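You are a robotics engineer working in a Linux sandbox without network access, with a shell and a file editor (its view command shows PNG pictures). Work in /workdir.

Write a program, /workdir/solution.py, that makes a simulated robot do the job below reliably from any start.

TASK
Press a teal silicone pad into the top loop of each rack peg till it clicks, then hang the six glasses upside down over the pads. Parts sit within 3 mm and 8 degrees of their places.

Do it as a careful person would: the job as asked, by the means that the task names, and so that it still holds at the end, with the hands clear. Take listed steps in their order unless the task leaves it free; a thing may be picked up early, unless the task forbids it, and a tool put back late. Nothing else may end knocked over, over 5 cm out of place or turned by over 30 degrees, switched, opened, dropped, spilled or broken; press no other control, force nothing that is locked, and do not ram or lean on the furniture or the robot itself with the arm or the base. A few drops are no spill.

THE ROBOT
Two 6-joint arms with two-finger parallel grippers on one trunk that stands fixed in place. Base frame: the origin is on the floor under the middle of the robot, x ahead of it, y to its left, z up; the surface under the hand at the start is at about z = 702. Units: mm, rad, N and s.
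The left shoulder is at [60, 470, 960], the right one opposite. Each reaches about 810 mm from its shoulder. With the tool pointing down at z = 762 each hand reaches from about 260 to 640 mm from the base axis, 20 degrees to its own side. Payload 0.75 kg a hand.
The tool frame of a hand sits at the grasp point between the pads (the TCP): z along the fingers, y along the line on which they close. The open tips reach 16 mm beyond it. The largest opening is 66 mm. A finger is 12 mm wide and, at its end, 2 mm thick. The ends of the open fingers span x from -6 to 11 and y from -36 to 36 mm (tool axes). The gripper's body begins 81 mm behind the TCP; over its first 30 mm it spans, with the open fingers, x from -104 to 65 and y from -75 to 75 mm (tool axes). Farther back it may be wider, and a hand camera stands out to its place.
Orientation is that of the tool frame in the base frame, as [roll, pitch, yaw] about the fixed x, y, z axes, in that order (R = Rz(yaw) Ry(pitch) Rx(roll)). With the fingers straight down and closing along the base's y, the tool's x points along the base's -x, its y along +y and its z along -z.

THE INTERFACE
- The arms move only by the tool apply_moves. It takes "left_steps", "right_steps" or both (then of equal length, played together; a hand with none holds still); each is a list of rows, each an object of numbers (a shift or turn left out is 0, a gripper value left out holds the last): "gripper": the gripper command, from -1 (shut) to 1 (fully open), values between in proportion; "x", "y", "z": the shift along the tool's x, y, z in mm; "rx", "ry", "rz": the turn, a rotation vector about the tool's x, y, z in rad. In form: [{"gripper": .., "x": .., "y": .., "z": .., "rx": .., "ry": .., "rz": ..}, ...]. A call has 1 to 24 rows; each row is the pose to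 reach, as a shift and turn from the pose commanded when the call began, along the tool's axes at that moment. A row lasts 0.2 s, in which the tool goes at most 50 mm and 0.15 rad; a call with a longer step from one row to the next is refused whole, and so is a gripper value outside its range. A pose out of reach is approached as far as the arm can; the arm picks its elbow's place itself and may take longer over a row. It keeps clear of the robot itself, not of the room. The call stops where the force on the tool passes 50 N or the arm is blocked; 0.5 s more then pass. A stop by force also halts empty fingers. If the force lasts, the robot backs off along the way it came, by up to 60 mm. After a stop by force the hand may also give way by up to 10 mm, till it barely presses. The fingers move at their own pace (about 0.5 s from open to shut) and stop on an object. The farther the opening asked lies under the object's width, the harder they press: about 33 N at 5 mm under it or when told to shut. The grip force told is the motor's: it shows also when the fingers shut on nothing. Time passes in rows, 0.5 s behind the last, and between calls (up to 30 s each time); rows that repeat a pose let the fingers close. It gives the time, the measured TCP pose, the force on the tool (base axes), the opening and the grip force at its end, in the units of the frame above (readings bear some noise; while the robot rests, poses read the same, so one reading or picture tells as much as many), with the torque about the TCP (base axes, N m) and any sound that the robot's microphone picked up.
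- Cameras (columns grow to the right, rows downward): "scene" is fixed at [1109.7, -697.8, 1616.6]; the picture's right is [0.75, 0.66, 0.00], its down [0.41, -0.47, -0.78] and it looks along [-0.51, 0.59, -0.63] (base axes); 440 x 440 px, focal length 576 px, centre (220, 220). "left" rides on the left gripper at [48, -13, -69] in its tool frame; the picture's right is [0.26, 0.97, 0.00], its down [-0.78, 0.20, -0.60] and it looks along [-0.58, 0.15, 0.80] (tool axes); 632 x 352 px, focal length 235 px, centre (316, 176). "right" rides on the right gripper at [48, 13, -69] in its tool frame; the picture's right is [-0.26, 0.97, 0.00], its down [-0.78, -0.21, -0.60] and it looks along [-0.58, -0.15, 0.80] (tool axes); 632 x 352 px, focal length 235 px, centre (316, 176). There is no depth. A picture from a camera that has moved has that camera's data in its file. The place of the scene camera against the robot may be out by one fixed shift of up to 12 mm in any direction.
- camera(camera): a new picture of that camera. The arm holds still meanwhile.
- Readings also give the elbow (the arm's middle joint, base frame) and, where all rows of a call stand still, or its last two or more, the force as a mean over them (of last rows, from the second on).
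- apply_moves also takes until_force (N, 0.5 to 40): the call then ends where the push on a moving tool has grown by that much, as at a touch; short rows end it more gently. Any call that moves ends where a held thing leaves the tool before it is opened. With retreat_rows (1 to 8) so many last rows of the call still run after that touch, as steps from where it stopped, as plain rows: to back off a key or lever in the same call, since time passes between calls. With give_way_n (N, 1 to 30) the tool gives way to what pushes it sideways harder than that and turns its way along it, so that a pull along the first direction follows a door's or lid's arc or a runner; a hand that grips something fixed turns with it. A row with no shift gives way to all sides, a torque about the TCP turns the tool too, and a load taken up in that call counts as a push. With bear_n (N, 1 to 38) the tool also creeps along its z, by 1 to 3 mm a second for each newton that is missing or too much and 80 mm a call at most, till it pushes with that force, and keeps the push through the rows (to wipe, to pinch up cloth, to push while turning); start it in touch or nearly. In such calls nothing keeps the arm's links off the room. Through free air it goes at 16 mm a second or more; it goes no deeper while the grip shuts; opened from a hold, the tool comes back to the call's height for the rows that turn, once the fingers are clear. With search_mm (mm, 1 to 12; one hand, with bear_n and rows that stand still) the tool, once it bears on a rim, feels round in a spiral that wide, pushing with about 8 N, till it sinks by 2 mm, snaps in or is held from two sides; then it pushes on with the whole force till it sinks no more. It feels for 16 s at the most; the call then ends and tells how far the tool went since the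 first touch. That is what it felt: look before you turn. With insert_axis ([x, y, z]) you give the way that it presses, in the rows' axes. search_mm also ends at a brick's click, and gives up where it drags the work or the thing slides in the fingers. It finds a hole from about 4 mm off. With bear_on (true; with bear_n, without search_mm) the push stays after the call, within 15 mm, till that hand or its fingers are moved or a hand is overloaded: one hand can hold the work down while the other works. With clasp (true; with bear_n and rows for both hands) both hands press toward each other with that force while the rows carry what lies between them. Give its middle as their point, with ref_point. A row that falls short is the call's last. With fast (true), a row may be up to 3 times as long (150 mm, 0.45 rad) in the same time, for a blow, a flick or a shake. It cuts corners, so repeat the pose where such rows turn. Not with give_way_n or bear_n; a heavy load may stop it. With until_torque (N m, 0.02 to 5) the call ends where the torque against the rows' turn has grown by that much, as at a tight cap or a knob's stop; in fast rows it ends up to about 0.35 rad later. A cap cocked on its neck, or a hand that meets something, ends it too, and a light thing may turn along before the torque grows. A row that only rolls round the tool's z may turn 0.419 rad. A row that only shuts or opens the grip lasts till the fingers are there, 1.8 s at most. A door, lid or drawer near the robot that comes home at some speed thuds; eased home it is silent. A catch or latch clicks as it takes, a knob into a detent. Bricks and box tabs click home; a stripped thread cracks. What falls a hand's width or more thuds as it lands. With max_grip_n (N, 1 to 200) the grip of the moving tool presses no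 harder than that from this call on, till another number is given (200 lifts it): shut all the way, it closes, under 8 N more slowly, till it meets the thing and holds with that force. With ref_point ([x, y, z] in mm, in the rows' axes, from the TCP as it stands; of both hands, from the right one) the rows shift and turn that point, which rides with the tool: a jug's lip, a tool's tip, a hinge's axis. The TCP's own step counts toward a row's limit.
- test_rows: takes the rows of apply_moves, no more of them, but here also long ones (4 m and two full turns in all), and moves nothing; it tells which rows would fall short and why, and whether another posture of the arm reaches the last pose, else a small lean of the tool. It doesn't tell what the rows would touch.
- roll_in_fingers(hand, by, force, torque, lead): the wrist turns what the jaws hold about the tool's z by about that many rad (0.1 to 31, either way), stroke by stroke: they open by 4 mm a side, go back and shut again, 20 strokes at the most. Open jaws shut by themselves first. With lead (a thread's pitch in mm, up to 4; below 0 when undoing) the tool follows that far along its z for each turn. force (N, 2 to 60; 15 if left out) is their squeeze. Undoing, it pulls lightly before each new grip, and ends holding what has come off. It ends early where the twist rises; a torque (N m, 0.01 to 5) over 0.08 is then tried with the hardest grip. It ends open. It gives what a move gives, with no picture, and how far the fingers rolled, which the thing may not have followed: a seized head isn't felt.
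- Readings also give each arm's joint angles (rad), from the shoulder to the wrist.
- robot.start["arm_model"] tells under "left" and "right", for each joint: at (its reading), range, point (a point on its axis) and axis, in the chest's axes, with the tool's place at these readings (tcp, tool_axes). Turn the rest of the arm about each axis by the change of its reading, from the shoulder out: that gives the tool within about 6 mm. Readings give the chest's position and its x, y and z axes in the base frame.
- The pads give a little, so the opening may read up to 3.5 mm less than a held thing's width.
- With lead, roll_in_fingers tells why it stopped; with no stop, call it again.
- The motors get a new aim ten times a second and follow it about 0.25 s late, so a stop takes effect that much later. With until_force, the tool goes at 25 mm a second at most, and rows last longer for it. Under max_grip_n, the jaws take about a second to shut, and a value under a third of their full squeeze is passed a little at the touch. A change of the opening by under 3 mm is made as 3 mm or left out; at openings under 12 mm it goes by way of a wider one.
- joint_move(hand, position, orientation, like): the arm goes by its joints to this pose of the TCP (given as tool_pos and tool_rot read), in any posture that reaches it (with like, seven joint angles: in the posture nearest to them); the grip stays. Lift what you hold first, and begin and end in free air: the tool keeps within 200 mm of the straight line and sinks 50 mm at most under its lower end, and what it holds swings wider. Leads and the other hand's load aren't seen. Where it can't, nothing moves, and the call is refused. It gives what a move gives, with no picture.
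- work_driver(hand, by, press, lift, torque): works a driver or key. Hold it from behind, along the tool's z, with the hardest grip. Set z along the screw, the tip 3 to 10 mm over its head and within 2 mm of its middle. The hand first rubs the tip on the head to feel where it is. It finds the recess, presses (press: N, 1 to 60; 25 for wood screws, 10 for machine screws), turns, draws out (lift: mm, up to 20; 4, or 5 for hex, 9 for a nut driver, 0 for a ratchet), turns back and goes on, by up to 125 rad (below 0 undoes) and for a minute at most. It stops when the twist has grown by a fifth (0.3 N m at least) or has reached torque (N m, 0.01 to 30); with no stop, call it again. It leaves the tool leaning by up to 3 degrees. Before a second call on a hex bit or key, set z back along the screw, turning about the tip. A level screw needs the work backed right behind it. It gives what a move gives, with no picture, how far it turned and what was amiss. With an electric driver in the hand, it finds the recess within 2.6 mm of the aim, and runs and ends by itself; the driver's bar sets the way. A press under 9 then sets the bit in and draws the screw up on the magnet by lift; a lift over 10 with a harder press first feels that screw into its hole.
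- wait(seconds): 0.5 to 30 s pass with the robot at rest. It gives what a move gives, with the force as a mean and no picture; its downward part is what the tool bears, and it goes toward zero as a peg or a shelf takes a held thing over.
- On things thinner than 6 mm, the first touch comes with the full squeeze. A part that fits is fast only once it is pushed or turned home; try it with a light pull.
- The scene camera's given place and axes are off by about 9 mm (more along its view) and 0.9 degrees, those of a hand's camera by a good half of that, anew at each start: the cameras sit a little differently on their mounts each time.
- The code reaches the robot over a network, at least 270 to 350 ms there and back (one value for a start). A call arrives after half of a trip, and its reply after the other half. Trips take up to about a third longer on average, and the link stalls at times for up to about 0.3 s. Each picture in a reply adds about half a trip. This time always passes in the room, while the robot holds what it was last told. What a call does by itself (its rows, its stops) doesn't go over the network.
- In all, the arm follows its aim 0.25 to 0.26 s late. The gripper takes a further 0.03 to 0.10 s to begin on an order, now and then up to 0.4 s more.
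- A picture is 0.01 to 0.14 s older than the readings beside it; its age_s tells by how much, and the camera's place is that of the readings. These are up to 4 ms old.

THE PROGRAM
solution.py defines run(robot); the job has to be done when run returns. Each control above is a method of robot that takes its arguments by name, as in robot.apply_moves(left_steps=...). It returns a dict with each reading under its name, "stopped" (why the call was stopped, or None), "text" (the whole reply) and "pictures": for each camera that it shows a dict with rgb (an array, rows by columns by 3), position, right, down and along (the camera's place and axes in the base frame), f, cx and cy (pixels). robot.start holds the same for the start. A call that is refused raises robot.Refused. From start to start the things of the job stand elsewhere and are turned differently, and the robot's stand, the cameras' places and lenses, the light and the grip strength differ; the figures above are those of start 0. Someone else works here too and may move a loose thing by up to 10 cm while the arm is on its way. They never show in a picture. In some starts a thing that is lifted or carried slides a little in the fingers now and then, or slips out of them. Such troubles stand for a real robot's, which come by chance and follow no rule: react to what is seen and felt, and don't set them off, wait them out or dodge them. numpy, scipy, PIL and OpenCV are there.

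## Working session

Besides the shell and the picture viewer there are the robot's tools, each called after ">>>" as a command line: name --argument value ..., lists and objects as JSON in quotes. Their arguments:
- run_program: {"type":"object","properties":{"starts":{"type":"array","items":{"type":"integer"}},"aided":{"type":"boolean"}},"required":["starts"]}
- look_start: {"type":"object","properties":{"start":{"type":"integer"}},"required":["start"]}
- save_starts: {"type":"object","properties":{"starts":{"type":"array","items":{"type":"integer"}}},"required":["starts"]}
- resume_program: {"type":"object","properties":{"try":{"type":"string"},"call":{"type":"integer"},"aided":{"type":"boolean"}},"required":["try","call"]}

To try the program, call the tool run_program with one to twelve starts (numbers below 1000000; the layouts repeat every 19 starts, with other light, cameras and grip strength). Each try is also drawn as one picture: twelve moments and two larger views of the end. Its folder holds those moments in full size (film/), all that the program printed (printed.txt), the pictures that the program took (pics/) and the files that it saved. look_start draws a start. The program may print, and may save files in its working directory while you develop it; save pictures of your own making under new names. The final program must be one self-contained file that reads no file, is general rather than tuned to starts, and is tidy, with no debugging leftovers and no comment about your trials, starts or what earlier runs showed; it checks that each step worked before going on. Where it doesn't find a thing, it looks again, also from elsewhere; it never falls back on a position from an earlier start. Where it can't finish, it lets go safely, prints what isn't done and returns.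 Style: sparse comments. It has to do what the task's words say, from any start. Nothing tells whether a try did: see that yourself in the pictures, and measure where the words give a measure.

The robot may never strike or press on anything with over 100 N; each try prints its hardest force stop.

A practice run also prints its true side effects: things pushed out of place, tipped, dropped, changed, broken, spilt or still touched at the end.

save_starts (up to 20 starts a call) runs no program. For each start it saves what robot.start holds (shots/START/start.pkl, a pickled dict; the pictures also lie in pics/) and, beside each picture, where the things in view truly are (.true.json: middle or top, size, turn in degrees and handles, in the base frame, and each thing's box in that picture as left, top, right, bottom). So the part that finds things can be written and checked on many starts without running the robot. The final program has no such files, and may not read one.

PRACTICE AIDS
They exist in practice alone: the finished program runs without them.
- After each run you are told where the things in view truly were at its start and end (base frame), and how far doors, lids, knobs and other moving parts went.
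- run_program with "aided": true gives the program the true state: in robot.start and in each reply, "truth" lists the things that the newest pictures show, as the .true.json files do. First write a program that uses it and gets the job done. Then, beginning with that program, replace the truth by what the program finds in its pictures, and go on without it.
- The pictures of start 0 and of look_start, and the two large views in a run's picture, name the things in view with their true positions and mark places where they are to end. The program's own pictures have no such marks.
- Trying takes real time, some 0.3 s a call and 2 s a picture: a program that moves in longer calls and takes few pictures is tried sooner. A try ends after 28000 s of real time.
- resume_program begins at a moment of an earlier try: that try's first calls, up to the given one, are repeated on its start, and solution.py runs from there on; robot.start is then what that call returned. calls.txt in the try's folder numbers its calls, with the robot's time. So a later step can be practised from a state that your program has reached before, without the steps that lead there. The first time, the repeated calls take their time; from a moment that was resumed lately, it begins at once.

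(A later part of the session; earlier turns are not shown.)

```bash
cd /workdir && cat src/b_arm.py src/h_cell.py
```

```text
# ---- Arms

OPEN = 66.0
TIP = np.array([2.8, 0, 16])
STIFFNESS = np.array([43, 265, 227, 78, 37, 10.4]) * 1e3
MOST_GIVE = np.array([0.2, 0.08, 0.06, 0.08, 0.1, 0.05])


def nominal_eye(side):
    s = -MIRROR[side]
    u, _, v = np.linalg.svd([[0.256 * s, -0.7757, -0.5768], [0.967, 0.2054 * s, 0.1528 * s], [0, -0.5968, 0.8025]])
    return pose(u @ v, [48, -13.1 * s, -69.6 - 0.8 * s])


def stride(before, after):
    """The length of a step, or of one that takes as long as its turn."""
    step = untwist(inv(before) @ after)
    return np.maximum(norm(step[..., 3:]), 340 * norm(step[..., :3]))


class Arm:
    """Moves in true coordinates: it allows for its mount, its joints' zero errors, their sag and their sticking."""

    def __init__(self, robot, side):
        self.robot, self.side = robot, side
        self.zero, self.mount, self.eye = np.zeros(6), np.eye(4), nominal_eye(side)
        self.lean, self.heard = np.zeros(6), ""
        self.pad = self.glass = None  # the pose of what it holds, in the tool's frame
        self.read(robot.start)
        self.goal = self.q

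    def read(self, reply):
        told = np.delete(reply[self.side + "_joint angles"], 2)
        tool = pose(Rotation.from_euler("xyz", reply[self.side + "_tool_rot"]).as_matrix(),
                    reply[self.side + "_tool_pos"])
        fine = inverse(self.side, pose(blend(tool, links(self.side, told)[2], 0.5), tool[:3, 3]))
        self.q = fine if np.abs(fine - told).max() < 0.02 else told
        self.width = reply[self.side + "_width"]
        self.force = np.array(reply[self.side + "_force"])
        self.stopped = reply.get("stopped")
        self.heard += str(reply.get("heard", ""))

    def forward(self, q):
        return self.mount @ links(self.side, q + self.zero)[2]

    def inverse(self, tool):
        return inverse(self.side, inv(self.mount) @ tool) - self.zero

    @property
    def tool(self):
        return self.forward(self.q)

    @property
    def camera(self):
        return self.tool @ self.eye

    @property
    def holds_foot(self):
        return self.glass is not None and self.glass[2, 2] > 0

    def leeway(self, tools):
        """How far the joints stay from their limits at these poses; negative out of reach."""
        q = self.inverse(tools)
        return np.nan_to_num(np.minimum(q - LOWEST, HIGHEST - q).min(-1), nan=-1.0)

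    def rates(self, q, point):
        """How a point of the tool moves with each joint."""
        return (place(self.forward(q + 1e-4 * np.eye(6)), point) - place(self.forward(q), point)) / 1e-4

    def friction(self, q):
        """By how much each joint sticks, and by how much it sags."""
        reach = norm((links(self.side, q)[1][:3, 3] - SHOULDER[self.side])[:2])
        play = np.array([5.5, max(0.027 * reach - 2, 3), 6.5, 1, 1, 4.5])
        return play * 0.8e-3, np.array([0, 0.027 * reach + 2, 13, 0, 0, 0]) * 1e-3

    def follow(self, path, loaded=False, rest=2, width=None):
        """Plays joint angles as rows, counted from where the arm is or, if it is loaded, from its last goal."""
        path = list(path) + [path[-1]] * rest
        if not loaded:
            self.goal = self.q
        while path:
            origin = inv(links(self.side, self.goal + self.lean - self.friction(self.goal)[1])[2])
            poses = [np.eye(4)]
            while path and len(poses) < 24 and norm(untwist(poses[-1])[:3]) < 1.8:
                q = path.pop(0)
                play, sag = self.friction(q)
                self.lean, self.goal = np.clip(self.lean + play * (q - self.goal) / 0.002, -play, play), q
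                last, new = poses[-1], origin @ links(self.side, q + self.lean - sag)[2]
                poses += [new] if stride(last, new) < 49 else [blend(last, new, 0.5), new]
            rows = [dict(zip(("rx", "ry", "rz", "x", "y", "z"), untwist(new).tolist())) for new in poses[1:]]
            if width is not None:
                rows[0]["gripper"] = float(2 * width / OPEN - 1)
            try:
                self.read(self.robot.apply_moves(**{self.side + "_steps": rows}))
            except self.robot.Refused as reason:
                self.stopped = f"refused: {reason}"
            if self.stopped:
                self.goal = self.q
                raise Failed(f"the {self.side} arm was {self.stopped}")

    def pace(self, dense, speed):
        """Rows along a finely sampled joint path, eased at both ends; speed in mm/s."""
        if not np.abs(np.diff(dense, axis=0)).max() < 0.6:
            raise Failed(f"the {self.side} arm can't reach")
        tools = self.forward(dense)
        along = np.r_[0, np.cumsum(stride(tools[:-1], tools[1:]) + 1e-6)]
        for count in itertools.count(1):
            rate = np.minimum(np.minimum(np.arange(1, count + 1), np.arange(count, 0, -1)) / 3, 1)
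            if rate.sum() * speed * 0.2 >= along[-1]:
                at = np.cumsum(rate) / rate.sum() * along[-1]
                return np.stack([np.interp(at, along, joint) for joint in dense.T], -1)

    def route(self, stops, speed):
        legs = [self.inverse(blend(a, b, np.linspace(0, 1, 16))) for a, b in zip(stops, stops[1:])]
        return self.pace(np.vstack(legs), speed)

    def line(self, *tools, speed=120, loaded=False, width=None):
        self.follow(self.route([self.forward(self.goal if loaded else self.q), *tools], speed), loaded, width=width)

    def swing(self, tool):
        self.follow(self.pace(np.linspace(self.q, self.inverse(tool), 24), 200))

    def rise(self, by, speed=70):
        self.line(shift(by * Z) @ self.tool, speed=speed)

    @contextmanager
    def dip(self, way_out=Z):
        """Whatever happens meanwhile, the hand afterwards comes straight out again as far as it went in."""
        entry = self.tool
        try:
            yield
        finally:
            self.line(shift(max((entry - self.tool)[:3, 3] @ way_out, 0) * way_out) @ self.tool, speed=70)

    def settle(self, tool, within, part=shift(TIP)):
        """Brings a part of the tool to its place, within so much along its axes. The wrist, which sticks least,
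        does the last bit."""
        target, ease = (tool @ part)[:3, 3], 1e-3 * np.array([0.25, 0.12, 0.2, 1, 1, 0.1])
        for slack in np.linspace(1, 2.2, 13):
            now = self.tool @ part
            miss = target - now[:3, 3]
            if norm(miss @ now[:3, :3] / within) < slack:
                break
            if norm(miss) > 4 or norm(untwist(inv(self.tool) @ tool)[:3]) > 1.5 * DEG:
                self.line(tool, speed=40)
            else:
                rates = self.rates(self.q, part[:3, 3]) * ease[:, None]
                self.follow([self.q + ease * (rates @ np.linalg.solve(rates.T @ rates + 2e-4 * np.eye(3), miss))])
        LOG('    settle', round((slack - 1) * 10), miss @ now[:3, :3]) if slack > 1.65 else 0

    def lower(self, tool, beyond=16):
        """Goes down to a pose, and on till the load rests on something."""
        for depth in range(1, beyond, 2):
            self.line(shift(-depth * Z) @ tool, speed=15, loaded=True)
            if self.tool[2, 3] > tool[2, 3] - depth + 4:
                break

    def wound_up(self, q, force):
        """The goal at which the soft joints, held at these angles, make the fingertips exert this force."""
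        return np.clip(q + self.rates(q, TIP) @ force / STIFFNESS, LOWEST, HIGHEST)

    def push(self, tool, force, speed=20):
        self.follow(self.pace(np.linspace(self.goal, self.wound_up(self.inverse(tool), force), 8), speed), True)

    def drag(self, tools, speed):
        """Leads a load along these poses, keeping ahead of it by as much as the soft joints give."""
        path = self.inverse(tools) + np.clip(self.goal - self.q, -MOST_GIVE, MOST_GIVE)
        self.follow(self.pace(np.vstack([self.goal, np.clip(path, LOWEST, HIGHEST)]), speed), True)
        LOG('  lag', (self.tool - tools[-1])[:3, 3].round(), ((self.goal - self.q) * 1e3).round(), self.width, round(norm(self.force))) if VERBOSE else 0

    def outward(self, point):
        return unit((point - SHOULDER[self.side]) * [1, 1, 0])

    def heave(self, tool):
        """Moves a load that the shoulder can hold but hardly raise; rather than that, the hand goes farther out."""
        tools = shift(np.outer(range(30), self.outward(tool[:3, 3]))) @ tool
        for _ in range(5):
            raising = np.maximum(self.q[1] - self.inverse(tools)[:, 1], 0)
            self.drag(tools[[np.argmin(np.nan_to_num(raising, nan=1))]], 60)
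            if self.tool[2, 3] > tool[2, 3] - 3:
                break

    def relax(self):
        with suppress(Failed):
            self.follow(self.pace(np.array([self.goal, self.q]), 100), True)

    def grip(self, width):
        self.follow([self.goal], True, 3, width)
        return self.width

    def release(self, width):
        self.pad = self.glass = None
        for _ in range(3):
            with suppress(Failed):
                if self.grip(width) > width - 0.7:
                    break

    def look(self):
        rgb = np.asarray(self.robot.camera(camera=self.side)["pictures"][self.side]["rgb"], np.uint8)
        return View(rgb, self.camera, finger_mask(self.eye, self.width))
# ---- The work cell: what stands where, and how the arms get about in it

def view_poses(arm, eye, target):
    """Tool poses with the camera at eye and the target in the part of the picture that the fingers leave free."""
    return frame_along(unit(np.subtract(target, eye)), eye) @ turn(2, SPINS) @ turn(0, -0.34) @ inv(arm.eye)


def off_rack(racks, spots):
    """How far spots on the table lie outside the rack's base."""
    return norm(np.maximum(np.abs(place(inv(racks), spots)[..., :2]) - (55, 100), 0)) - 32


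def nearest(spots, others):
    """For each spot, the level distance to the nearest of the others."""
    gaps = np.asarray(spots)[..., None, :2] - np.reshape(others, (-1, 3))[:, :2]
    return norm(gaps).min(-1, initial=1e3)


def opens_up(gaps, path, slope, enough):
    """Whether a gap is wide enough all along a path; it may narrow toward both ends."""
    wanted = np.minimum(gaps[0] + slope * norm(path - path[0]), gaps[-1] + slope * norm(path - path[-1]))
    return (gaps > np.minimum(wanted - 15 * slope, enough)).all()


def balance(arm, path, slack):
    """Turns the wrist along a path, so that the weight of a held glass doesn't swivel it between the fingers."""
    wrists = arm.forward(path) @ shift(-HAND * Z)
    swing = wrists[:, :3, :3] @ unit(np.cross(Y, arm.glass[:3, 2]))
    slope = np.arcsin(swing[:, 2])
    allowed = np.maximum(np.linspace(*np.abs(slope[[0, -1]]), len(path)), slack)
    turns = Rotation.from_rotvec(unit(np.cross(Z, swing)) * (slope - np.clip(slope, -allowed, allowed))[:, None])
    return arm.inverse(pose(turns.as_matrix() @ wrists[:, :3, :3], wrists[:, :3, 3]) @ shift(HAND * Z))


def rest_pose(arm):
    s = MIRROR[arm.side]
    return pose(aim(s * 20 * DEG, 80 * DEG), (330, -s * 380, 1080))


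class Cell:
    def __init__(self, robot):
        self.arms = {side: Arm(robot, side) for side in SIDES}
        self.left, self.right = self.arms.values()
        self.estimate = Estimate(self.arms)
        self.pads, self.glasses, self.fallen = [], [], []
        self.padded, self.hung = set(), {}  # pegs with a pad; pegs with a glass, and by how much it is off
        self.at_work = self.home = self.way = None
        self.regrips, self.random = 0, np.random.default_rng(1)
        self.drift = np.array([0.8, 0.2, 0])  # what makes up for a glass's shift as the fingers let go of it

    rack = property(lambda self: self.estimate.rack)
    table = property(lambda self: self.estimate.table)
    size = property(lambda self: self.estimate.size)

    def seat(self, peg):
        """The middle of a seated pad's top, in the rack's frame."""
        return self.size * (LOOPS[peg] + SEATED * Z)

    def hanging(self, peg):
        return shift(self.seat(peg) + self.size * GLASS_BASE * Z) @ turn(0, np.pi)

    def obstacles(self, arm, but=None):
        pad, glass = pad_points(self.size)[:48:6], self.size * GLASS_POINTS
        fixed = [self.size * RACK_POINTS] + [self.seat(peg) + pad for peg in self.padded]
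        fixed += [place(self.hanging(peg), glass) for peg in self.hung if peg != but]
        other = self.left if arm is self.right else self.right
        hand = [hand_corners(other.width)] + ([] if other.glass is None else [place(other.glass, glass)])
        stays_at = rest_pose(other) if self.at_work == other.side else other.tool
        return np.vstack([place(self.rack, np.vstack(fixed)), place(stays_at, np.vstack(hand))]
                         + [spot + pad for spot in self.pads] + [spot + glass for spot in self.glasses]
                         + [place(lying, glass) for lying in self.fallen])

    def room(self, arm, tools, width=OPEN, points=None):
        """The clearance at each of these poses; minus infinity out of reach."""
        room, reached = np.full(len(tools), -np.inf), arm.leeway(tools) > 0.03
        if reached.any():
            points = self.obstacles(arm) if points is None else points
            room[reached] = clearance(arm, arm.inverse(tools[reached]), points, self.table, width)
        return room

    def choose(self, arm, tools, room, cost=0, least=3, plenty=25):
        """The index of the pose that is clear, easy on the joints and near the arm's posture, or None."""
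        turning = np.nan_to_num(np.abs(arm.inverse(tools) - arm.q)[:, 3:].sum(1))
        merit = np.minimum(room, plenty) + 60 * np.minimum(arm.leeway(tools), 0.35) - 1.5 * turning - cost
        return int(np.argmax(np.where(room >= least, merit, -np.inf))) if room.max() >= least else None

    def choose_low(self, arm, tools, width, cost=0):
        """The best of these poses that can also be come at from straight above, or None."""
        beneath = np.vstack([self.obstacles(arm) - depth * Z for depth in range(0, 151, 30)])
        room = self.room(arm, tools, width, beneath[beneath[:, 2] > self.table])
        best = self.choose(arm, tools, np.minimum(room, self.room(arm, shift(60 * Z) @ tools, width)), cost)
        return None if best is None else tools[best]

    def clear_paths(self, arm, tool, width):
        """Random paths to a pose that keep clear of things, each with a cost that grows with its length and height.
        They get bolder and tighter till some are found."""
        ends, points, random, enough = np.array([arm.tool, tool]), self.obstacles(arm), self.random, 1.0
        outline = np.vstack([hand_corners(OPEN)] + ([] if arm.glass is None else [place(arm.glass, GLASS_POINTS)]))
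        for effort in np.linspace(0, 1, 300):
            level, goal = ends[:, 2, 3].min() + random.uniform(0, 400 * effort ** 0.2), arm.inverse(tool)
            if effort > enough or np.isnan(goal).any():
                break
            vias = arm.inverse(shift(np.outer(np.maximum(level - ends[:, 2, 3], 0), Z)) @ ends)
            vias = np.where(np.isnan(vias), [arm.q, goal], vias)
            vias += effort * random.random() * random.normal([0, -0.4, 0, 0, 0, 0], 0.5, (2, 6))
            first, last = np.clip(vias, LOWEST, HIGHEST)
            ahead = np.clip(random.normal(0.5, effort ** 0.3, 3), 0, 1)[[0, 0, 0, 1, 1, 2]]
            stops = [arm.q, first, first + ahead * (last - first), last, goal]
            path = np.vstack([np.linspace(a, b, 16) for a, b in zip(stops, stops[1:])])
            path = path if arm.glass is None else np.clip(balance(arm, path, 0.1 + effort ** 4), LOWEST, HIGHEST)
            if not np.abs(np.diff(path, axis=0)).max() < 0.45:
                continue
            room, tools = clearance(arm, path, points, self.table, width, arm.glass), arm.forward(path)
            tips, height = place(tools, TIP), place(tools, outline)[..., 2].min(1) - self.table
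            if opens_up(room, tips, 0.2, max(33 - 43 * effort, 9)) and opens_up(height, tips[:, :2], 0.5, 130):
                LOG('   detour', effort) if effort > 0.3 and enough == 1 else 0
                enough = min(enough, effort + 0.12)
                yield stride(tools[:-1], tools[1:]) @ (height[1:] + 100), path

    def travel(self, arm, tool, width=None):
        """Goes to a pose, once the other arm has made way."""
        if self.at_work not in (arm.side, None):
            idle, self.at_work = self.arms[self.at_work], None
            self.travel(idle, rest_pose(idle))
        self.at_work, width = arm.side, width if arm.pad is None and arm.glass is None else None
        paths = sorted(self.clear_paths(arm, tool, max(arm.width, width or 0)), key=lambda found: found[0])
        if not paths:
            raise Failed(f"the {arm.side} arm finds no clear way")
        arm.follow(arm.pace(paths[0][1], 200 if arm.glass is None else 150), width=width)

    def view(self, arm, eye, target, roll=None):
        """A picture of the target from this place, or None where the hand can't go."""
        tools = view_poses(arm, eye, target)
        q = np.nan_to_num(arm.inverse(tools))
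        cost = 5 * np.abs(q[:, 3]) + (0 if roll is None else 20 * np.abs(q[:, 5] - roll))
        best = self.choose(arm, tools, self.room(arm, tools), cost, least=20)
        if best is None:
            return None
        self.travel(arm, tools[best], width=OPEN)
        return arm.look()

    def view_down(self, target, height):
        arm = self.left if target[1] > 0 else self.right
        out = (target - SHOULDER[arm.side]) * [1, 1, 0]
        return self.view(arm, target - unit(out) * max(norm(out) - 470, 0) + height * Z, target)

    def sight_rack(self, arm, view, slid=3.0):
        """Updates the estimate. Returns the rack's pose, as this very picture has it if it shows enough."""
        self.estimate.loosen(slid)
        sighting = self.estimate.sight(arm, view.rgb, 60 if self.hung else 27)
        if sighting is None:
            return self.rack
        self.estimate.absorb([sighting])
        return arm.camera @ inv(scaled(sighting[2], self.size))

    def find_rack_by_pads(self, view):
        """Hung glasses hide the rack's wires, but the pads show through them."""
        unseen = np.pad(view.hidden[9:-9, 9:-9], 9, constant_values=True)
        sure = np.float32(teal(view.rgb) > 0.15) * ~unseen
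        likely = np.where(unseen, np.float32(0.15), sure)
        inner, outer = (np.vstack([self.seat(peg) + ring(radius, 0, 8) for peg in self.padded]) for radius in (10, 24))

        def score(racks, sigma):
            cameras = inv(racks) @ view.camera
            return (sample(blur(likely, sigma), project(cameras, inner))
                    - sample(blur(sure, sigma), project(cameras, outer))).mean(1)

        span = 144 if self.right.glass is None else 48
        steps = grid([0], [0], SPINS[29:44], np.arange(-span, span + 1, 8), np.arange(-span, span + 1, 8), [0])
        rough = self.rack @ twist(steps[np.argmax(score(self.rack @ twist(steps), 5) - 2e-4 * norm(steps))])
        step = search([lambda d, s=s: score(rough @ twist(d), s) for s in (5, 4, 3, 3)], (0, 0, 0.04, 4, 4, 0))
        rack = rough @ twist(step)
        LOG('  by pads', untwist(inv(self.rack) @ rack) * [57, 57, 57, 1, 1, 1], score(rack[None], 2))
        KEEP('bypads', view=view, rack=rack, size=self.size)
        if score(rack[None], 2)[0] < 0.45:
            return False
        self.estimate.put(rack)
        self.sight_rack(self.right, view)
        return True

    def seek_rack(self):
        for eye in ((-130, -90, 430), (-230, -130, 426), (-160, -250, 446), (-200, 0, 400))[not self.hung:]:
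            middle, up = self.rack[:3, 3], 20 if self.hung and self.right.glass is None else 100
            view = self.view(self.right, np.maximum(middle + eye, (280, -400, 0)), middle + up * Z, roll=0)
            if view and (self.find_rack_by_pads(view) if self.hung else self.estimate.find_rack(self.right, view.rgb)):
                TRUE('glass rack', self.rack[:3, 3] + 114.5 * Z)
                return
        raise Failed("the rack wasn't found")

    def fit_camera(self, arm):
        best = 0
        for x, y in ((330, 330), (400, 470), (300, 200)):
            spot = np.array([x, -MIRROR[arm.side] * y, 1000])
            arm.swing(pose(aim(heading_of(spot - SHOULDER[arm.side]), 115 * DEG), spot))
            widths, pictures = zip(*[(arm.grip(width), arm.look().rgb) for width in (26, 46, OPEN)])
            eye, quality = fit_eye(arm.side, pictures, widths)
            LOG('eye', arm.side, untwist(inv(nominal_eye(arm.side)) @ eye) * [1000, 1000, 1000, 1, 1, 1], quality)
            if quality > best:
                best, arm.eye, self.estimate.eyes[arm.side] = quality, eye, eye
            if best > 0.7:
                break
        arm.swing(rest_pose(arm))

    def calibrate(self):
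        """Looks at the rack from many postures, which fixes its pose and the arms' errors. Returns the views."""
        estimate, sightings, views = self.estimate, [], []
        for arm in self.arms.values():
            self.fit_camera(arm)
        self.seek_rack()
        prior = estimate.mean.copy(), estimate.cov + np.diag(np.r_[100, 100, 0, 1, np.zeros(37)] ** 2)
        for arm in (self.right, self.left):
            for bearing, away, up, roll in ((0, 260, 400, 0), (-35, 230, 330, 0), (-10, 260, 290, 0),
                                            (0, 130, 400, 1.5), (40, 260, 400, 1.5), (-30, 200, 400, 2.8),
                                            (30, 230, 370, -1.5), (0, 150, 400, -2.8)):
                middle = self.rack[:3, 3]
                way = heading_of(SHOULDER[arm.side] - middle) + MIRROR[arm.side] * bearing * DEG
                view = self.view(arm, middle + [away * np.cos(way), away * np.sin(way), up], middle + 100 * Z, roll)
                sighting = view and estimate.sight(arm, view.rgb, 50)
                if sighting:
                    sightings.append(sighting)
                    views.append((arm, arm.q, view))
                    estimate.absorb(sightings, prior)
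            if sum(sighting[0] == arm.side for sighting in sightings) < 3:
                raise Failed(f"the {arm.side} camera doesn't make out the rack")
        LOG('rack', estimate.mean[:3], estimate.mean[3] / DEG, self.size * 100, 'zero', estimate.mean[5:11] / DEG, estimate.mean[23:29] / DEG)
        return [view._replace(camera=arm.forward(q) @ arm.eye) for arm, q, view in views]

    def spot_loose_pads(self, views):
        seats, spots, found = place(self.rack, [self.seat(peg) for peg in range(6)]), [], []
        for view in views:
            eye = view.camera[:3, 3]
            spots += [spot for spot, share in spot_pads(view, self.table, self.size) if 0.45 < share < 1.35
                      and all(norm(np.cross(seats[peg] - eye, unit(spot - eye))) > 25 for peg in self.padded)]
        spots = np.reshape(spots, (-1, 3))
        while len(spots):
            gaps = norm(spots[:, None] - spots)
            gaps = gaps[np.argmax((gaps < 12).sum(1))]
            found.append(np.median(spots[gaps < 12], 0))
            spots = spots[gaps > 28]
        return found

    def spot_loose_glasses(self, views):
        found = spot_glasses(views, (200, -500), (900, 750), self.table, self.size)
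        return [spot for spot, score in found if score > 0.32 and off_rack(self.rack, spot) > 22]

    def fallen_glasses(self, views):
        """Looks closely at grainy spots that nothing accounts for. Gives the poses of glasses that lie still there."""
        for spot in spot_grainy(views, self.table):
            if nearest(spot, self.glasses) < 55 or off_rack(self.rack, spot) < 25:
                continue
            for _ in range(20):
                before, view = spot, self.view_down(spot + 40 * Z, 230)
                spot, glass, quality = fit_fallen_glass(view, spot, self.size) if view else (spot, None, 0)
                if quality < 0.5 or norm(spot - before) < 4:
                    break
            if quality > 0.55 and nearest(spot, self.glasses) > 65:
                yield glass

    def survey(self, views=(), near=(300, 0, 0)):
        """Looks over the table from more and more places, till all loose pads and glasses are found."""
        views, wanted = list(views), (6 - len(self.padded), 6 - len(self.hung))
        targets = grid([270, 450, 650], [-430, -230, -30, 130, 320, 510], [self.table + 50])
        targets = targets[np.argsort(nearest(targets, near))]
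        for group in [[]] + np.array_split(targets, 6):
            views += filter(None, [self.view_down(target, 340) for target in group])
            pads, glasses = self.spot_loose_pads(views), self.spot_loose_glasses(views) if views else []
            if len(pads) >= wanted[0] and len(glasses) >= wanted[1]:
                break
        self.pads, self.glasses = pads[:wanted[0]], glasses[:wanted[1]]
        self.fallen = list(itertools.islice(self.fallen_glasses(views), wanted[1] - len(self.glasses)))
        LOG('survey', len(views), 'pads', np.reshape(pads, (-1, 3))[:, :2].round().tolist(), 'glasses', np.reshape(glasses, (-1, 3))[:, :2].round().tolist())
```

```bash
cd /workdir && cat src/g_room.py src/debug.py 2>/dev/null || cat debug.py; cat build.py; cat G; cat t/o62.py
```

```text
# ---- Keeping clear of things

HAND_BOXES = np.array([[[-21, -75, -108], [21, 75, -78]], [[-35, -35, -230], [35, 35, -100]],
                       [[20, -24, -88], [62, 24, -68]], [[-107, -22, -140], [-35, 22, -87]]], float)
PLATFORM_FRONT, PLATFORM_TOP = 182.0, 835.0
RACK_POINTS = np.vstack([WIRES[:, :3], grid([-88, 88], np.arange(-105, 106, 15), [15]),
                         grid(np.arange(-70, 71, 14), [-128, 128], [15])]
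                        + [handle(np.arange(-120, 121, 6)) + (x, 0, 1.5) for x in (-5.5, 5.5)])
GLASS_POINTS = np.vstack([ring(wall_radius(h), h, 24) for h in (30, 55, 80, 104)] + [ring(28, 0, 12), ring(34.7, 5, 60)])


def hand_corners(width):
    """The last four are the fingertips."""
    fingers = [grid([-2 - 0.362 * t, 7.8 + 0.203 * t], np.multiply([-1, 1], width / 2 + 2 + 0.437 * t), [16 - t])
               for t in (55, 0)]
    return np.vstack([grid(*box.T) for box in HAND_BOXES] + fingers)


def hand_distance(local, width):
    """Roughly how far points, given in the tool's frame, lie from the hand."""
    x, y, t = local[..., 0], np.abs(local[..., 1]) - width / 2, 16 - local[..., 2]
    nearest = np.maximum.reduce([x - 7.8 - 0.203 * t, -2 - 0.362 * t - x, 0.101 * t - y, y - 2 - 0.45 * t,
                                 -t, t - 95, np.abs(x) - 26, y - 30])
    for low, high in HAND_BOXES:
        out = np.maximum(low - local, local - high)
        nearest = np.minimum(nearest, np.maximum(np.maximum(out[..., 0], out[..., 1]), out[..., 2]))
    return nearest


def clearance(arm, qs, points, table, width=OPEN, glass=None):
    """The least distance of hand, forearm and held glass from the points, the table and the robot's platform."""
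    elbow, wrist, tool = (arm.mount @ frame for frame in links(arm.side, qs + arm.zero))
    body = place(tool, hand_corners(width))
    if glass is not None:
        body = np.hstack([place(tool @ glass, GLASS_POINTS[::3]), body])
    least = np.minimum(body[:, :-4, 2].min(1) - table,
                       np.maximum(body[..., 0] - PLATFORM_FRONT, body[..., 2] - PLATFORM_TOP).min(1))
    base = body - SHOULDER[arm.side]
    least = np.minimum(least, np.maximum(norm(base[..., :2]) - 80, base[..., 2] - 50).min(1))
    points = points[cKDTree(place(tool, -130 * Z)).query(points)[0] < 300]
    if len(points):
        least = np.minimum(least, hand_distance(place(inv(tool), points), width).min(1))
        local = place(inv(wrist), points)
        local[..., 2] -= np.clip(local[..., 2], -FOREARM, 0)
        least = np.minimum(least, norm(local).min(1) - 38)
        if glass is not None:
            local = place(inv(tool @ glass), points)
            least = np.minimum(least, np.maximum(norm(local[..., :2]) - 42, np.abs(local[..., 2] - 52) - 52).min(1))
    return least
import pickle as _pk, os as _os
np.set_printoptions(precision=2,suppress=True,linewidth=200)
_S=dict(n=0,t=0,last=None,robot=None,quiet=False)
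def LOG(*a):
    if len(a)==1 and a[0] is None: return
    if _S['quiet']: return
    a=[round(float(v),2) if isinstance(v,(float,np.floating)) else v for v in a]
    if _S['robot'] is None: print(*a); return
    with open('log.txt','a') as f: print('%d %.0f'%(_S['n'],_S['t']),*a,file=f)
def KEEP(tag,**k):
    if _S['robot'] is None: return
    with open('keep.pkl','ab') as f: _pk.dump(dict({a:tuple(b) if isinstance(b,View) else b for a,b in k.items()},tag=tag,n=_S['n'],truth=things(),W=_S.get('W')),f)
def SAVE(cell,tag=''):
    robots={s:a.robot for s,a in cell.arms.items()}
    for a in cell.arms.values(): a.robot=None
    n=_S['n']; _pk.dump(dict(vars(cell),arms={s:vars(a) for s,a in cell.arms.items()},left=0,right=0,estimate={k:v for k,v in vars(cell.estimate).items() if k!='arms'},_W=_S.get('W')),open('state_%d.pkl'%n,'wb')); LOG('SAVED',n,tag)
    for s,a in cell.arms.items(): a.robot=robots[s]
def LOAD(robot,folder,n,cls=None):
    d=_pk.load(open('/workdir/runs/%s/state_%d.pkl'%(folder,n),'rb')); _S['n']=n; robot.start=robot.wait(seconds=.5); cell=(cls or Cell)(robot)
    for s,a in cell.arms.items(): vars(a).update(d['arms'][s],robot=robot); a.read(robot.start)
    vars(cell.estimate).update(d['estimate']); _S['W']=d['_W']
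    vars(cell).update({k:v for k,v in d.items() if k not in ('arms','left','right','estimate','_W')}); cell.random=np.random.default_rng(1) if 'random' not in d else cell.random; return cell
def gauge(cell):
    t=_S['robot'].start.get('truth')
    if not t: return
    t=_S['rack'][0]; _S['W']=cell.rack@inv(pose(turn(2,(t['yaw']+90)*DEG),(*t['centre'][:2],t['foot_top_z'][0]))); LOG('gauge',_S['W'][:3,3],heading_of(_S['W'][:3,0])/DEG,'size',t['size'][0]/2.62)
def things(name=''):
    t=(_S['last'] or {}).get('truth') or []; t=t['things'] if isinstance(t,dict) else t
    return [x for x in t if name in x['name']]
def TRUE(name,near,tag=''):
    L=things(name)
    if L:
        W=_S.get('W',np.eye(4)); t=min(L,key=lambda t:norm(place(W,t['centre'])-near)); LOG('  true',tag,name,t['centre'],'est-true',near-place(W,t['centre']),'tilt',t['tilt'],'yaw',t.get('yaw')); return t
def kept(folder):
    out=[]
    with open(folder+'/keep.pkl','rb') as f:
        while True:
            try: out.append(_pk.load(f))
            except EOFError: return out
class Spy:
    def __init__(s,r): s._r=r; s.start=r.start; s.Refused=r.Refused; _S['robot']=s; _S['last']=r.start
    def __getattr__(s,k):
        def f(**kw):
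            _S['n']+=1; r=getattr(s._r,k)(**kw); _S['t']=r.get('time',_S['t'])
            if r.get('pictures'):
                _S['last']=r; _S['rack']=things('glass rack') or _S.get('rack'); _S['pads']=(_S.get('pads',[])+[t['centre'] for t in things('silicone') if t['centre'][2]>850])
            if k=='apply_moves' and _S.get('trace'):
                with open('trace.pkl','ab') as f: _pk.dump((_S['n'],kw,{a:b for a,b in r.items() if a not in('pictures','truth','text')}),f)
            if r.get('stopped') or r.get('heard'): LOG('  !',r.get('stopped'),r.get('heard'))
            for key in r:
                if 'reach' in key: LOG('  !',key,r[key])
            return r
        return f
if 'run' in globals():
    _run=run
    def run(robot): _run(Spy(robot))
VERBOSE=False
def draw(rgb,uv,box=None,k=2,gamma=.7,r=1.):
    x0,y0,x1,y1=box or (0,0,rgb.shape[1],rgb.shape[0])
    im=cv2.warpAffine((255*(rgb/255.)**gamma).astype(np.uint8),np.array([[k,0,(.5-x0)*k-.5],[0,k,(.5-y0)*k-.5]],float),(int((x1-x0)*k),int((y1-y0)*k)),flags=cv2.INTER_CUBIC)
    for U,c in zip(uv if isinstance(uv,list) else [uv],((255,0,0),(0,255,0),(0,120,255),(255,255,0))):
        for u in U.reshape(-1,2): cv2.circle(im,tuple(np.round(((u-[x0,y0]+.5)*k-.5)*16).clip(-99999,99999).astype(int).tolist()),int(16*r),c,-1,cv2.LINE_AA,4)
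    return im
def CHECK(peg,seen,off):
    G=things('embossed'); W=_S.get('W')
    if not G or W is None or not _S.get('pads'): return
    g=min(G,key=lambda t:norm((place(W,t['centre'])-seen[:3,3])[:2])); p=min(_S['pads'][::-1],key=lambda p:round(norm(np.subtract(p,g['centre'])[:2])/30))
    d=(W[:3,:3]@np.subtract(p,g['centre'])*[1,1,0])@seen[:3,:2]
    LOG('  TRUEOFF',peg,d,'err',None if off is None else off@seen[:3,:2]-d,'tilt',g['tilt'],'rack',[(*t['centre'][:2],t['yaw']) for t in things('glass rack')])
def FINAL():
    r=_S['robot']
    if not _S.get('W') is not None: return
    T={}
    for cam in ('scene','right','left'):
        r.camera(camera=cam)
        for t in things(): T[t['name'],tuple(t['centre'])]=t
    G=np.array([t['centre'] for t in T.values() if 'emboss' in t['name'] and t['centre'][2]>800]); R=[t for t in T.values() if t['name']=='glass rack'] or _S.get('rack')
    if len(G)<6 or not R: return LOG('FINAL',len(G),R)
    R=R[0]; best=None
    for yaw in R['yaw']+90+np.linspace(-.6,.6,7):
        g=place(inv(pose(turn(2,yaw*DEG),R['centre'])),G); L=LOOPS*R['size'][0]/262
        d=(g[np.argmin(norm((g[None]-L[:,None])[...,:2]),1)]-L)[:,:2]
        if best is None or (d**2).sum()<(best**2).sum(): best=d
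    LOG('FINAL',best.round(1).tolist(),'max',norm(best).max(),'tilts',sorted(t['tilt'] for t in T.values() if 'emboss' in t['name'])[0])
def OFFS(tag='',cams=('scene',)):
    r=_S['robot']; T={}
    if r is None or _S.get('W') is None: return
    for cam in cams:
        r.camera(camera=cam)
        for t in things(): T[t['name'],tuple(t['centre'])]=t
    GL=[t for t in T.values() if 'emboss' in t['name'] and t['centre'][2]>790]; G=np.array([t['centre'] for t in GL]); R=[t for t in T.values() if t['name']=='glass rack']
    if not len(G) or not R: return LOG('OFFS',tag,len(G),R)
    R=R[0]; best=None; L=LOOPS*R['size'][0]/262
    for yaw in R['yaw']+90+np.linspace(-.5,.5,7):
        g=place(inv(pose(turn(2,yaw*DEG),R['centre'])),G); k=np.argmin(norm((g[:,None]-L[None])[...,:2]),1)
        d=(g-L[k])[np.argsort(k),:2]
        if best is None or (d**2).sum()<(best**2).sum(): best=d
    LOG('OFFS',tag,R['centre'],R['yaw'],R['tilt'],'mean',best.mean(0),best.round(0).astype(int).tolist(),min(t['tilt'] for t in GL))
"""build.py [test.py]: joins src/*.py (and a test) into solution.py; 'final' strips the LOG lines"""
import glob,sys,re
final='final' in sys.argv
parts=[open(f).read().rstrip('\n') for f in sorted(glob.glob('/workdir/src/*.py'))]
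txt='\n\n\n'.join(parts)+'\n'
if final:
    txt=''.join(l for l in txt.splitlines(True) if not re.match(r'\s*(LOG|KEEP|TRUE|SAVE|CHECK|FINAL)\(',l))
else:
    txt+='\n\n'+open('/workdir/debug.py').read()
    open('/workdir/lib.py','w').write(txt)
    for a in sys.argv[1:]: txt+='\n\n'+open(a).read()
open('/workdir/solution.py','w').write(txt)
compile(txt,'solution.py','exec')
import ast,builtins,dis,types
code=compile(txt,'s','exec'); G={}; exec(code,G)
def walk(c):
    for i in dis.get_instructions(c):
        if i.opname=='LOAD_GLOBAL' and i.argval not in G and not hasattr(builtins,i.argval): print('UNDEFINED',i.argval,'in',c.co_name)
    for k in c.co_consts:
        if isinstance(k,types.CodeType): walk(k)
walk(code)
src=''.join(l for l in '\n'.join(parts).splitlines(True) if not re.match(r'\s*(LOG|KEEP|TRUE|SAVE|CHECK|FINAL)\(',l))
for n in set(re.findall(r'def (\w+)',src))|set(re.findall(r'\b[A-Z][A-Z_]+\b',src)):
    if len(re.findall(r'\b%s\b'%n,src))<2 and n!='run' and 'cv2.'+n not in src: print('UNUSED',n)
attrs=set(re.findall(r'\b(?:cell|arm|self|left|right|estimate)\.(\w+)',src))
for a in attrs:
    if not re.search(r'def %s\b|self\.%s\b[^\n(]*=|    %s = '%(a,a,a),src): print('ATTR?',a)
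#!/bin/bash
# G run : glass handling in short
./L $1 | awk '/gripw/{printf "%s ", "g" $4} /taken/{printf "t%s ",$4} /hang /{printf "[%s p%s] ",$1,$4} /held/{gsub(/[][]/,""); printf "h%+.0f/%+.0f/%+.0f/%s q%s ",$5,$7,$9,$11,$10} /true [0-9]/{gsub(/[][]/,""); printf "e%.0f,%.0f ",$10,$11} /TRUEOFF/{gsub(/[][]/,""); printf "O%.1f(%.1f) ",sqrt($5*$5+$6*$6),sqrt($8*$8+$9*$9)} /nudged/{print ""} / ! |FAILED|OFFS/{print ""; print substr($0,1,150)}'
from views import *
ims=[]
for r,lo in (('116',600),('109_start110',407)):
    K=[k for k in kept(glob.glob('/workdir/runs/%s*'%r)[0]) if k['tag']=='hung' and k['n']>lo]
    for k in K[:2]:
        v=View(*k['view']); t=min([t for t in k['truth'] if 'emboss' in t['name']],key=lambda t:norm(place(k['W'],t['centre'])-k['guess'][:3,3]))
        print(r,k['n'],t['tilt'],place(inv(k['guess'])@k['W'],t['centre']))
        ims.append(draw(v.rgb,[project(inv(k['guess'])@v.camera,ring(34.75,5,40))],None,1,r=.8))
ims.append(0*ims[0]); Image.fromarray(np.vstack([np.hstack(ims[i:i+2]) for i in range(0,4,2)])).save("/tmp/b.png")
```

```bash
cd /workdir && ls -ld --time-style=full-iso runs/10[5-9]* runs/11* runs/12* | awk '{print $6,$7,$9}' | cut -c1-19,30- ; cat t/e43.py; cat t/fin.py; cat src/j_slide.py
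```

```text
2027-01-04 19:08:10 runs/105_start9
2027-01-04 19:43:23 runs/106_start9
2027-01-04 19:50:11 runs/107_start9
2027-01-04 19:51:14 runs/108_start9
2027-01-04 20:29:41 runs/109_start101
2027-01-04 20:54:57 runs/109_start102
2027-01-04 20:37:44 runs/109_start110
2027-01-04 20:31:37 runs/109_start111
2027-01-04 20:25:36 runs/109_start112
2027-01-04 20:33:05 runs/109_start113
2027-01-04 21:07:59 runs/109_start114
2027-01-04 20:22:47 runs/109_start115
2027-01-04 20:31:34 runs/109_start116
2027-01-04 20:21:26 runs/109_start117
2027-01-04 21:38:17 runs/110_start102
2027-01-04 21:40:51 runs/111_start102
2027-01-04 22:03:50 runs/112_start102
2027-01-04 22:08:05 runs/113_start102
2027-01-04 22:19:15 runs/114_start102
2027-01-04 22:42:02 runs/115_start102
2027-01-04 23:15:21 runs/116_start110
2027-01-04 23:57:37 runs/117_start115
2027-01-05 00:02:31 runs/118_start115
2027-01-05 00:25:45 runs/119_start115
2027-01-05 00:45:39 runs/120_start110
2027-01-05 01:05:22 runs/121_start110
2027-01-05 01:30:58 runs/122_start102
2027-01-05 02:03:59 runs/123_start112
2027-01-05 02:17:59 runs/124_start102
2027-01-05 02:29:44 runs/125_start102
def _run(robot):
    p=np.array(robot.start['right_tool_pos']); import glob
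    FROM={'110':332,'102':518,'115':329,'117':342,'111':395,'101':392,'112':378}
    def gap(k):
        d=_pk.load(open('/workdir/runs/109_start%s/state_%d.pkl'%(k,FROM[k]),'rb')); return sum(np.abs(d['arms'][s]['q']-np.delete(robot.start[s+'_joint angles'],2)).sum() for s in SIDES)
    k=min(FROM,key=gap); cell=LOAD(robot,'109_start'+k,FROM[k])
    
    for _ in range(9):
        if not succeeds(hang_next_glass,cell,0): cell.right.glass=cell.left.glass=None
        if len(cell.hung)==6 or not cell.glasses: break
    OFFS('end',('scene','right'))
import sys,re,numpy as np
sys.path.insert(0,'/workdir')
from lib import *
np.set_printoptions(precision=1,suppress=True,linewidth=200)
def offs(G,R,size=1):
    G=np.c_[np.reshape(G,(6,2)),np.zeros(6)]; best=None
    for yaw in R[2]+90+np.linspace(-.6,.6,7):
        g=place(inv(pose(turn(2,yaw*DEG),(*R[:2],0))),G); L=LOOPS*size
        d=(g[np.argmin(norm((g[None]-L[:,None])[...,:2]),1)]-L)[:,:2]
        if best is None or (d**2).sum()<(best**2).sum(): best=d
    return best
if __name__=='__main__':
  E={15:[661,-11,641,81,535,-38,681,-102,516,56,555,-128],16:[626,2,608,95,499,-25,642,-89,482,73,518,-112],18:[624,-54,629,-147,502,-155,489,32,495,-62,616,41],21:[587,146,612,55,463,112,560,237,437,203,489,22],32:[598,110,459,180,473,89,582,201,612,20,489,0],20:[614,-85,615,9,484,-81,610,-177,489,14,483,-172]}
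  for s,G in E.items():
    l=[l for l in open('/workdir/runs/068_start%d/log.txt'%s) if 'glass rack [' in l][-1]; v=[float(x) for x in re.findall(r'-?\d+\.?\d*',l)]
    d=offs(G,(v[2],v[3],v[-1])); print(s,d.ravel(),norm(d).max().round(1))
# ---- Sliding the rack by an end of its handle

BAR = np.array([0, -90.0, 198])
BASE = grid([-78, 78], [-122, 0, 122], [0])
NEAR, FAR = turn(2, [0, np.pi])
TRAIL = 220.0
HAUL_REACH, SWING_REACH = 680.0, 708.0


def dragged(rack, *legs):
    """Poses that the rack passes while its handle is led along straight legs; it trails as a cart does."""
    bar, heading, poses = place(rack, BAR), heading_of(rack[:3, 1]), []
    for stop, count in legs:
        share, back = np.linspace(0, 1, count)[bool(poses):, None], heading_of(bar - stop)
        headings = back + 2 * np.arctan(np.tan((heading - back) / 2) * np.exp(-share * norm(stop - bar) / TRAIL))
        poses.append(pose(turn(2, headings - np.pi / 2), bar + share[..., None] * (stop - bar)) @ shift(-BAR))
        bar, heading = stop, headings[-1]
    return np.swapaxes(np.concatenate(poses), 0, 1)


def plan_slide(cell):
    """A way that brings all pegs within the right arm's reach, over the part of the table next to the robot."""
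    rack, shoulder = cell.home, SHOULDER["right"]
    inward, onward, reach, bearing = grid([0, 20, 50, 100], [25, 50], [325, 345, 365], np.arange(30, 61, 3) * DEG).T
    via = place(rack, BAR - np.outer(inward, X) - np.outer(onward, Y))
    goal = np.c_[shoulder[0] + reach * np.cos(bearing), shoulder[1] + reach * np.sin(bearing), via[:, 2]]
    ways = dragged(rack, (via, 4), (goal, 13))
    base = place(ways, BASE).reshape(len(ways), -1, 3)
    before = place(inv(rack), base)
    wrists = place(ways[:, -1], LOOPS * [2.1, 1.3, 1]) - shoulder
    cost = norm(wrists[..., :2]).max(1) + 0.1 * (inward + onward) + 3 * np.maximum(255 - base[..., 0].min(1), 0)
    cost += 3 * np.maximum(np.minimum(before[..., 0] + 100, -180 - before[..., 1]), 0).max(1)
    for spot in cell.glasses:
        cost += 25 * in_the_way(np.swapaxes(ways, 0, 1), spot, 60)
    return ways[np.argmin(cost)]


def apart(racks, rack):
    step = inv(rack) @ racks
    return np.maximum(norm(step[..., :2, 3]), 95 * np.abs(heading_of(step[..., :3, 0])))


def choose_hold(cell, arm, end, ahead, lifting):
    """A hold on this end of the handle, and how many of the poses ahead the arm can follow with it. For lifting,
    the hand leans to the side, which brings a finger under the handle."""
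    roll, lean, flip = grid(np.arange(-45, 46, 5), np.arange(-10, 51, 10), [90, -90]).T * DEG
    bar, points = place(end, cell.size * BAR), cell.obstacles(arm)
    holds = shift(bar) @ turn(1, roll) @ turn(0, np.pi + MIRROR[arm.side] * lean) @ turn(2, flip) @ shift(-Z)
    tools, points = cell.rack @ holds, points[norm(points - place(cell.rack, bar)) > 36]
    beyond = shift(8 * Z + 18 * arm.outward(place(ahead[-1], bar)) if lifting else 0 * Z) @ ahead[:, None] @ holds
    ease = np.minimum(arm.leeway(beyond), arm.leeway(beyond @ shift(-45 * Z)))
    stretch = nearest(place(ahead, bar), SHOULDER[arm.side])[:, None]
    bearable = stretch < max(stretch[0] + 5, SWING_REACH if end is NEAR else HAUL_REACH)
    runs = np.cumprod((ease > 0.1) & bearable, 0).sum(0)
    room = np.minimum(cell.room(arm, tools, 20, points=points), cell.room(arm, tools @ shift(-45 * Z), 20))
    cost = 8 * lean - 8 * runs + (-60 * np.minimum(np.abs(roll), 0.6) if lifting else 15 * np.abs(roll))
    best = cell.choose(arm, tools, np.where(runs > 1, room, -np.inf), cost, least=6)
    if best is None:
        raise Failed("the rack's handle is out of reach")
    LOG('  hold', arm.side, bar[1], roll[best] / DEG, lean[best] / DEG, flip[best] / DEG, room[best], runs[best], len(ahead), stretch[[0, runs[best] - 1], 0])
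    return holds[best], runs[best]


@contextmanager
def holding(cell, arm, end, ahead, lifting=False):
    """Holds an end of the handle meanwhile. Gives the tool's poses for those of the rack, as far as the arm gets."""
    hold, count = choose_hold(cell, arm, end, ahead, lifting)
    cell.travel(arm, cell.rack @ hold @ shift(-45 * Z), width=20)
    grip = cell.sight_rack(arm, arm.look()) @ hold
    try:
        for back in (22, 0):
            arm.line(grip @ shift(-back * Z), speed=40)
            arm.settle(grip @ shift(-back * Z), (3, 1.2, 2))
        if not 2 < arm.grip(0) < 12:
            raise Failed("the rack's handle wasn't gripped")
        yield ahead[:count] @ hold
    finally:
        cell.estimate.put(arm.tool @ inv(hold))
        cell.estimate.loosen(10)
        arm.relax()
        arm.release(20)
        arm.line(arm.tool @ shift(-45 * Z), speed=60)


def draw_near(cell):
    ahead = cell.way[min(np.argmin(apart(cell.way, cell.rack)), len(cell.way) - 2):]
    with holding(cell, cell.right, NEAR, ahead) as tools:
        for part in np.array_split(tools, -(-len(tools) // 3)) + [tools[-1:]] * 2:
            cell.right.drag(part, 45)


def led_to(rack, end, spot):
    """Poses that the rack passes while this end of its handle goes straight to a spot."""
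    return dragged(rack @ end, (spot[None], 3 + int(nearest(place(rack @ end, BAR), spot) / 12)))[0] @ end


def next_haul(cell):
    """The arm, the end and the poses that come next on the way home: the right arm takes the far end as far as it
    can, the left one takes it on, and the near end is swung after it. Each arm moves away from its shoulder."""
    rack, left, right = cell.rack, SHOULDER["left"], SHOULDER["right"]
    near, far = (place(cell.home @ end, BAR + 10 * Y) - 17 * X for end in (NEAR, FAR))
    swing = led_to(rack, NEAR, near)
    if nearest(place(rack @ FAR, BAR), far) < 45 and apart(cell.home, swing[-1]) < 32:
        return cell.right, NEAR, swing
    if nearest(place(rack @ FAR, BAR), right) > HAUL_REACH - 65:
        return cell.left, FAR, led_to(rack, FAR, far)
    aside = max(nearest(far, right) - HAUL_REACH, 0) * unit((left - far) * [1, 1, 0])
    return cell.right, FAR, led_to(rack, FAR, far + aside)


def haul_home(cell):
    """The leading end is raised, since a rack that scrapes along on all its feet judders, and its glasses wander."""
    arm, end, ahead = next_haul(cell)
    with holding(cell, arm, end, ahead, lifting=True) as tools:
        tools = tools @ inv(tools[0]) @ arm.tool
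        try:
            arm.push(tools[0], (4 + 1.6 * len(cell.hung)) * Z, speed=10)
            for tool in [*tools[::2], tools[-1]]:
                arm.heave(shift(9 * Z) @ tool)
        finally:
            raised = (arm.tool - tools[0])[2, 3]
            down = -Z - (arm.tool @ inv(tools[0]) @ ahead[0] @ end)[:3, 1]
            arm.push(shift(raised * down) @ arm.tool, np.zeros(3), speed=8)
            LOG('  down', raised, (arm.tool - tools[0])[2, 3], (arm.tool - tools[-1])[:2, 3])


def slide(cell, goal, near_enough, move):
    for allowed in near_enough + np.array([0, 0, 0, 0, 4, 8]):
        cell.seek_rack()
        LOG('slide: off', apart(goal, cell.rack), cell.rack[:2, 3], heading_of(cell.rack[:3, 0]) / DEG)
        LOG(OFFS()) if cell.hung else 0
        if apart(goal, cell.rack) < allowed:
            return True
        move(cell)
    raise Failed("the rack doesn't slide to its place")


def bring_rack(cell, failures):
    return slide(cell, cell.way[-1], 15 + 8 * failures, draw_near)


def return_rack(cell, failures):
    empty_hands(cell)
    return cell.way is None or slide(cell, cell.home, 36 + 2 * failures, haul_home)


def clear_way(cell, failures):
    """Sets aside one thing that lies in the rack's way. Tells whether the way is clear."""
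    for look_again in (True, False):
        cell.way = plan_slide(cell)
        pads = [i for i, spot in enumerate(cell.pads) if not pad_can_stay(cell.way, spot)]
        glasses = [i for i, spot in enumerate(cell.glasses) if in_the_way(cell.way, spot, 60)]
        LOG('in the way', pads, glasses)
        pads.sort(key=lambda i: norm(cell.pads[i] - SHOULDER["right"]))
        jobs = [(take_glass, i) for i in glasses] + [(take_pad, i) for i in pads]
        if jobs:
            take, index = jobs[failures % len(jobs)]
            set_aside(cell, take(cell, index))
            return False
        if look_again:
            cell.survey()
    return True
```

```bash
cd /workdir && for r in 119 120 121 122 123; do echo == $r; grep -a -E "stance|  drop|  hung" runs/${r}_*/log.txt | awk '/stance/{printf "\ns%s/%s ",$4,$5} /drop/{gsub(/[][]/,""); printf " d(%.1f,%.1f)",$4,$5} /hung/{gsub(/[][]/,""); printf "->(%.1f,%.1f)",$(NF-1),$NF}' | paste -s | sed 's/\t/ /g' | sed 's/) s/)\ns/g'; done
```

```text
== 119
 d(0.9,-0.3)->(0.2,1.6) d(0.9,1.5)->(-0.2,-1.1) d(1.2,0.7)->(-2.4,-1.6) d(-0.7,-0.3)->(0.6,-0.0) d(-0.8,0.0)->(2.3,-0.5) d(0.7,-0.9)->(0.8,1.4) d(2.0,-0.0)->(-0.2,-1.4) d(1.1,-1.2)->(1.9,0.6) d(1.9,-0.8)->(-1.6,0.8) d(1.6,0.2)->(-0.1,0.1) d(1.0,0.8)->(3.0,0.2) d(2.7,1.0)->(0.5,0.1) d(2.6,0.8)->(1.2,-2.5) d(2.9,-0.7)->(-1.9,-0.1) d(2.4,-1.0)->(-1.9,0.3) d(1.2,-0.8)->(-0.6,0.7)
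== 120
 d(0.5,0.2)->(-0.9,0.2) d(0.4,0.6)->(-0.5,-0.4) d(0.3,-0.4)->(4.0,-0.9) d(2.4,-0.4)->(2.8,-1.3) d(2.6,-1.3)->(3.5,-0.9) d(3.8,-2.2)->(4.2,-1.2) d(2.4,-2.0)->(6.5,-2.5) d(2.9,-3.6)->(6.0,-0.5) d(2.9,-3.0)->(-1.8,3.0) d(1.9,-1.9)->(-0.7,1.9) d(1.9,-0.6)->(-0.3,0.9) d(1.8,-0.5)->(2.7,0.6) d(2.5,0.1)->(0.6,0.2) d(2.8,0.2)->(3.4,-1.9) d(2.9,-0.1)->(-0.9,-0.6)
== 121
 s1/0.0  s1/0.0  d(0.5,0.5)->(-1.1,-0.1)
s4/0.0  s4/0.0  d(0.6,-0.3)->(-0.2,-0.2)
s0/31.25  s0/23.75  d(-0.2,-0.3)->(3.8,-0.2) d(1.2,0.1)->(0.7,-0.3)
s2/-30.0  s2/-25.0  d(2.0,-0.5)->(0.7,1.6) d(2.9,0.3)->(-2.0,-0.5) d(1.2,0.4)->(0.3,-0.2)
s3/-31.25  s3/-23.75  d(1.5,-0.1)->(2.8,1.0) d(3.2,0.9)->(-1.9,-0.7) d(2.2,0.8)->(-0.1,-0.9)
s5/30.0  s5/23.75  d(2.5,-0.4)->(9.8,-0.6) d(3.0,-0.1)->(-1.6,0.2) d(2.0,-0.1)->(-1.1,0.3)
== 122
 s1/0.0  s1/0.0  s1/0.0  s1/0.0  s1/0.0  s1/0.0  s1/0.0  s1/0.0  s1/0.0  s1/0.0 
== 123
 s1/0.0  s1/0.0  d(0.8,-0.0)->(-1.1,-0.5)
s4/0.0  s4/0.0  d(0.3,-0.1)->(-1.5,-0.4) d(-0.4,-0.6)->(-0.6,-0.3)
s0/31.25  s0/25.0  d(0.0,-0.3)->(3.4,0.1) d(0.3,-0.0)->(0.6,0.2)
s2/-31.25  s2/-25.0  d(0.6,0.0)->(0.1,0.5)
s3/-31.25  s3/-25.0  d(1.2,-0.0)->(5.0,2.1) d(3.1,0.5)->(0.6,-1.4) d(2.9,0.0)->(3.0,0.2) d(3.2,-0.2)->(0.2,1.4)
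s5/28.75  s5/25.0  d(3.5,0.8)->(2.7,-1.9) d(2.6,0.1)->(-0.6,1.6) d(3.0,0.7)->(-0.8,-0.5)
```

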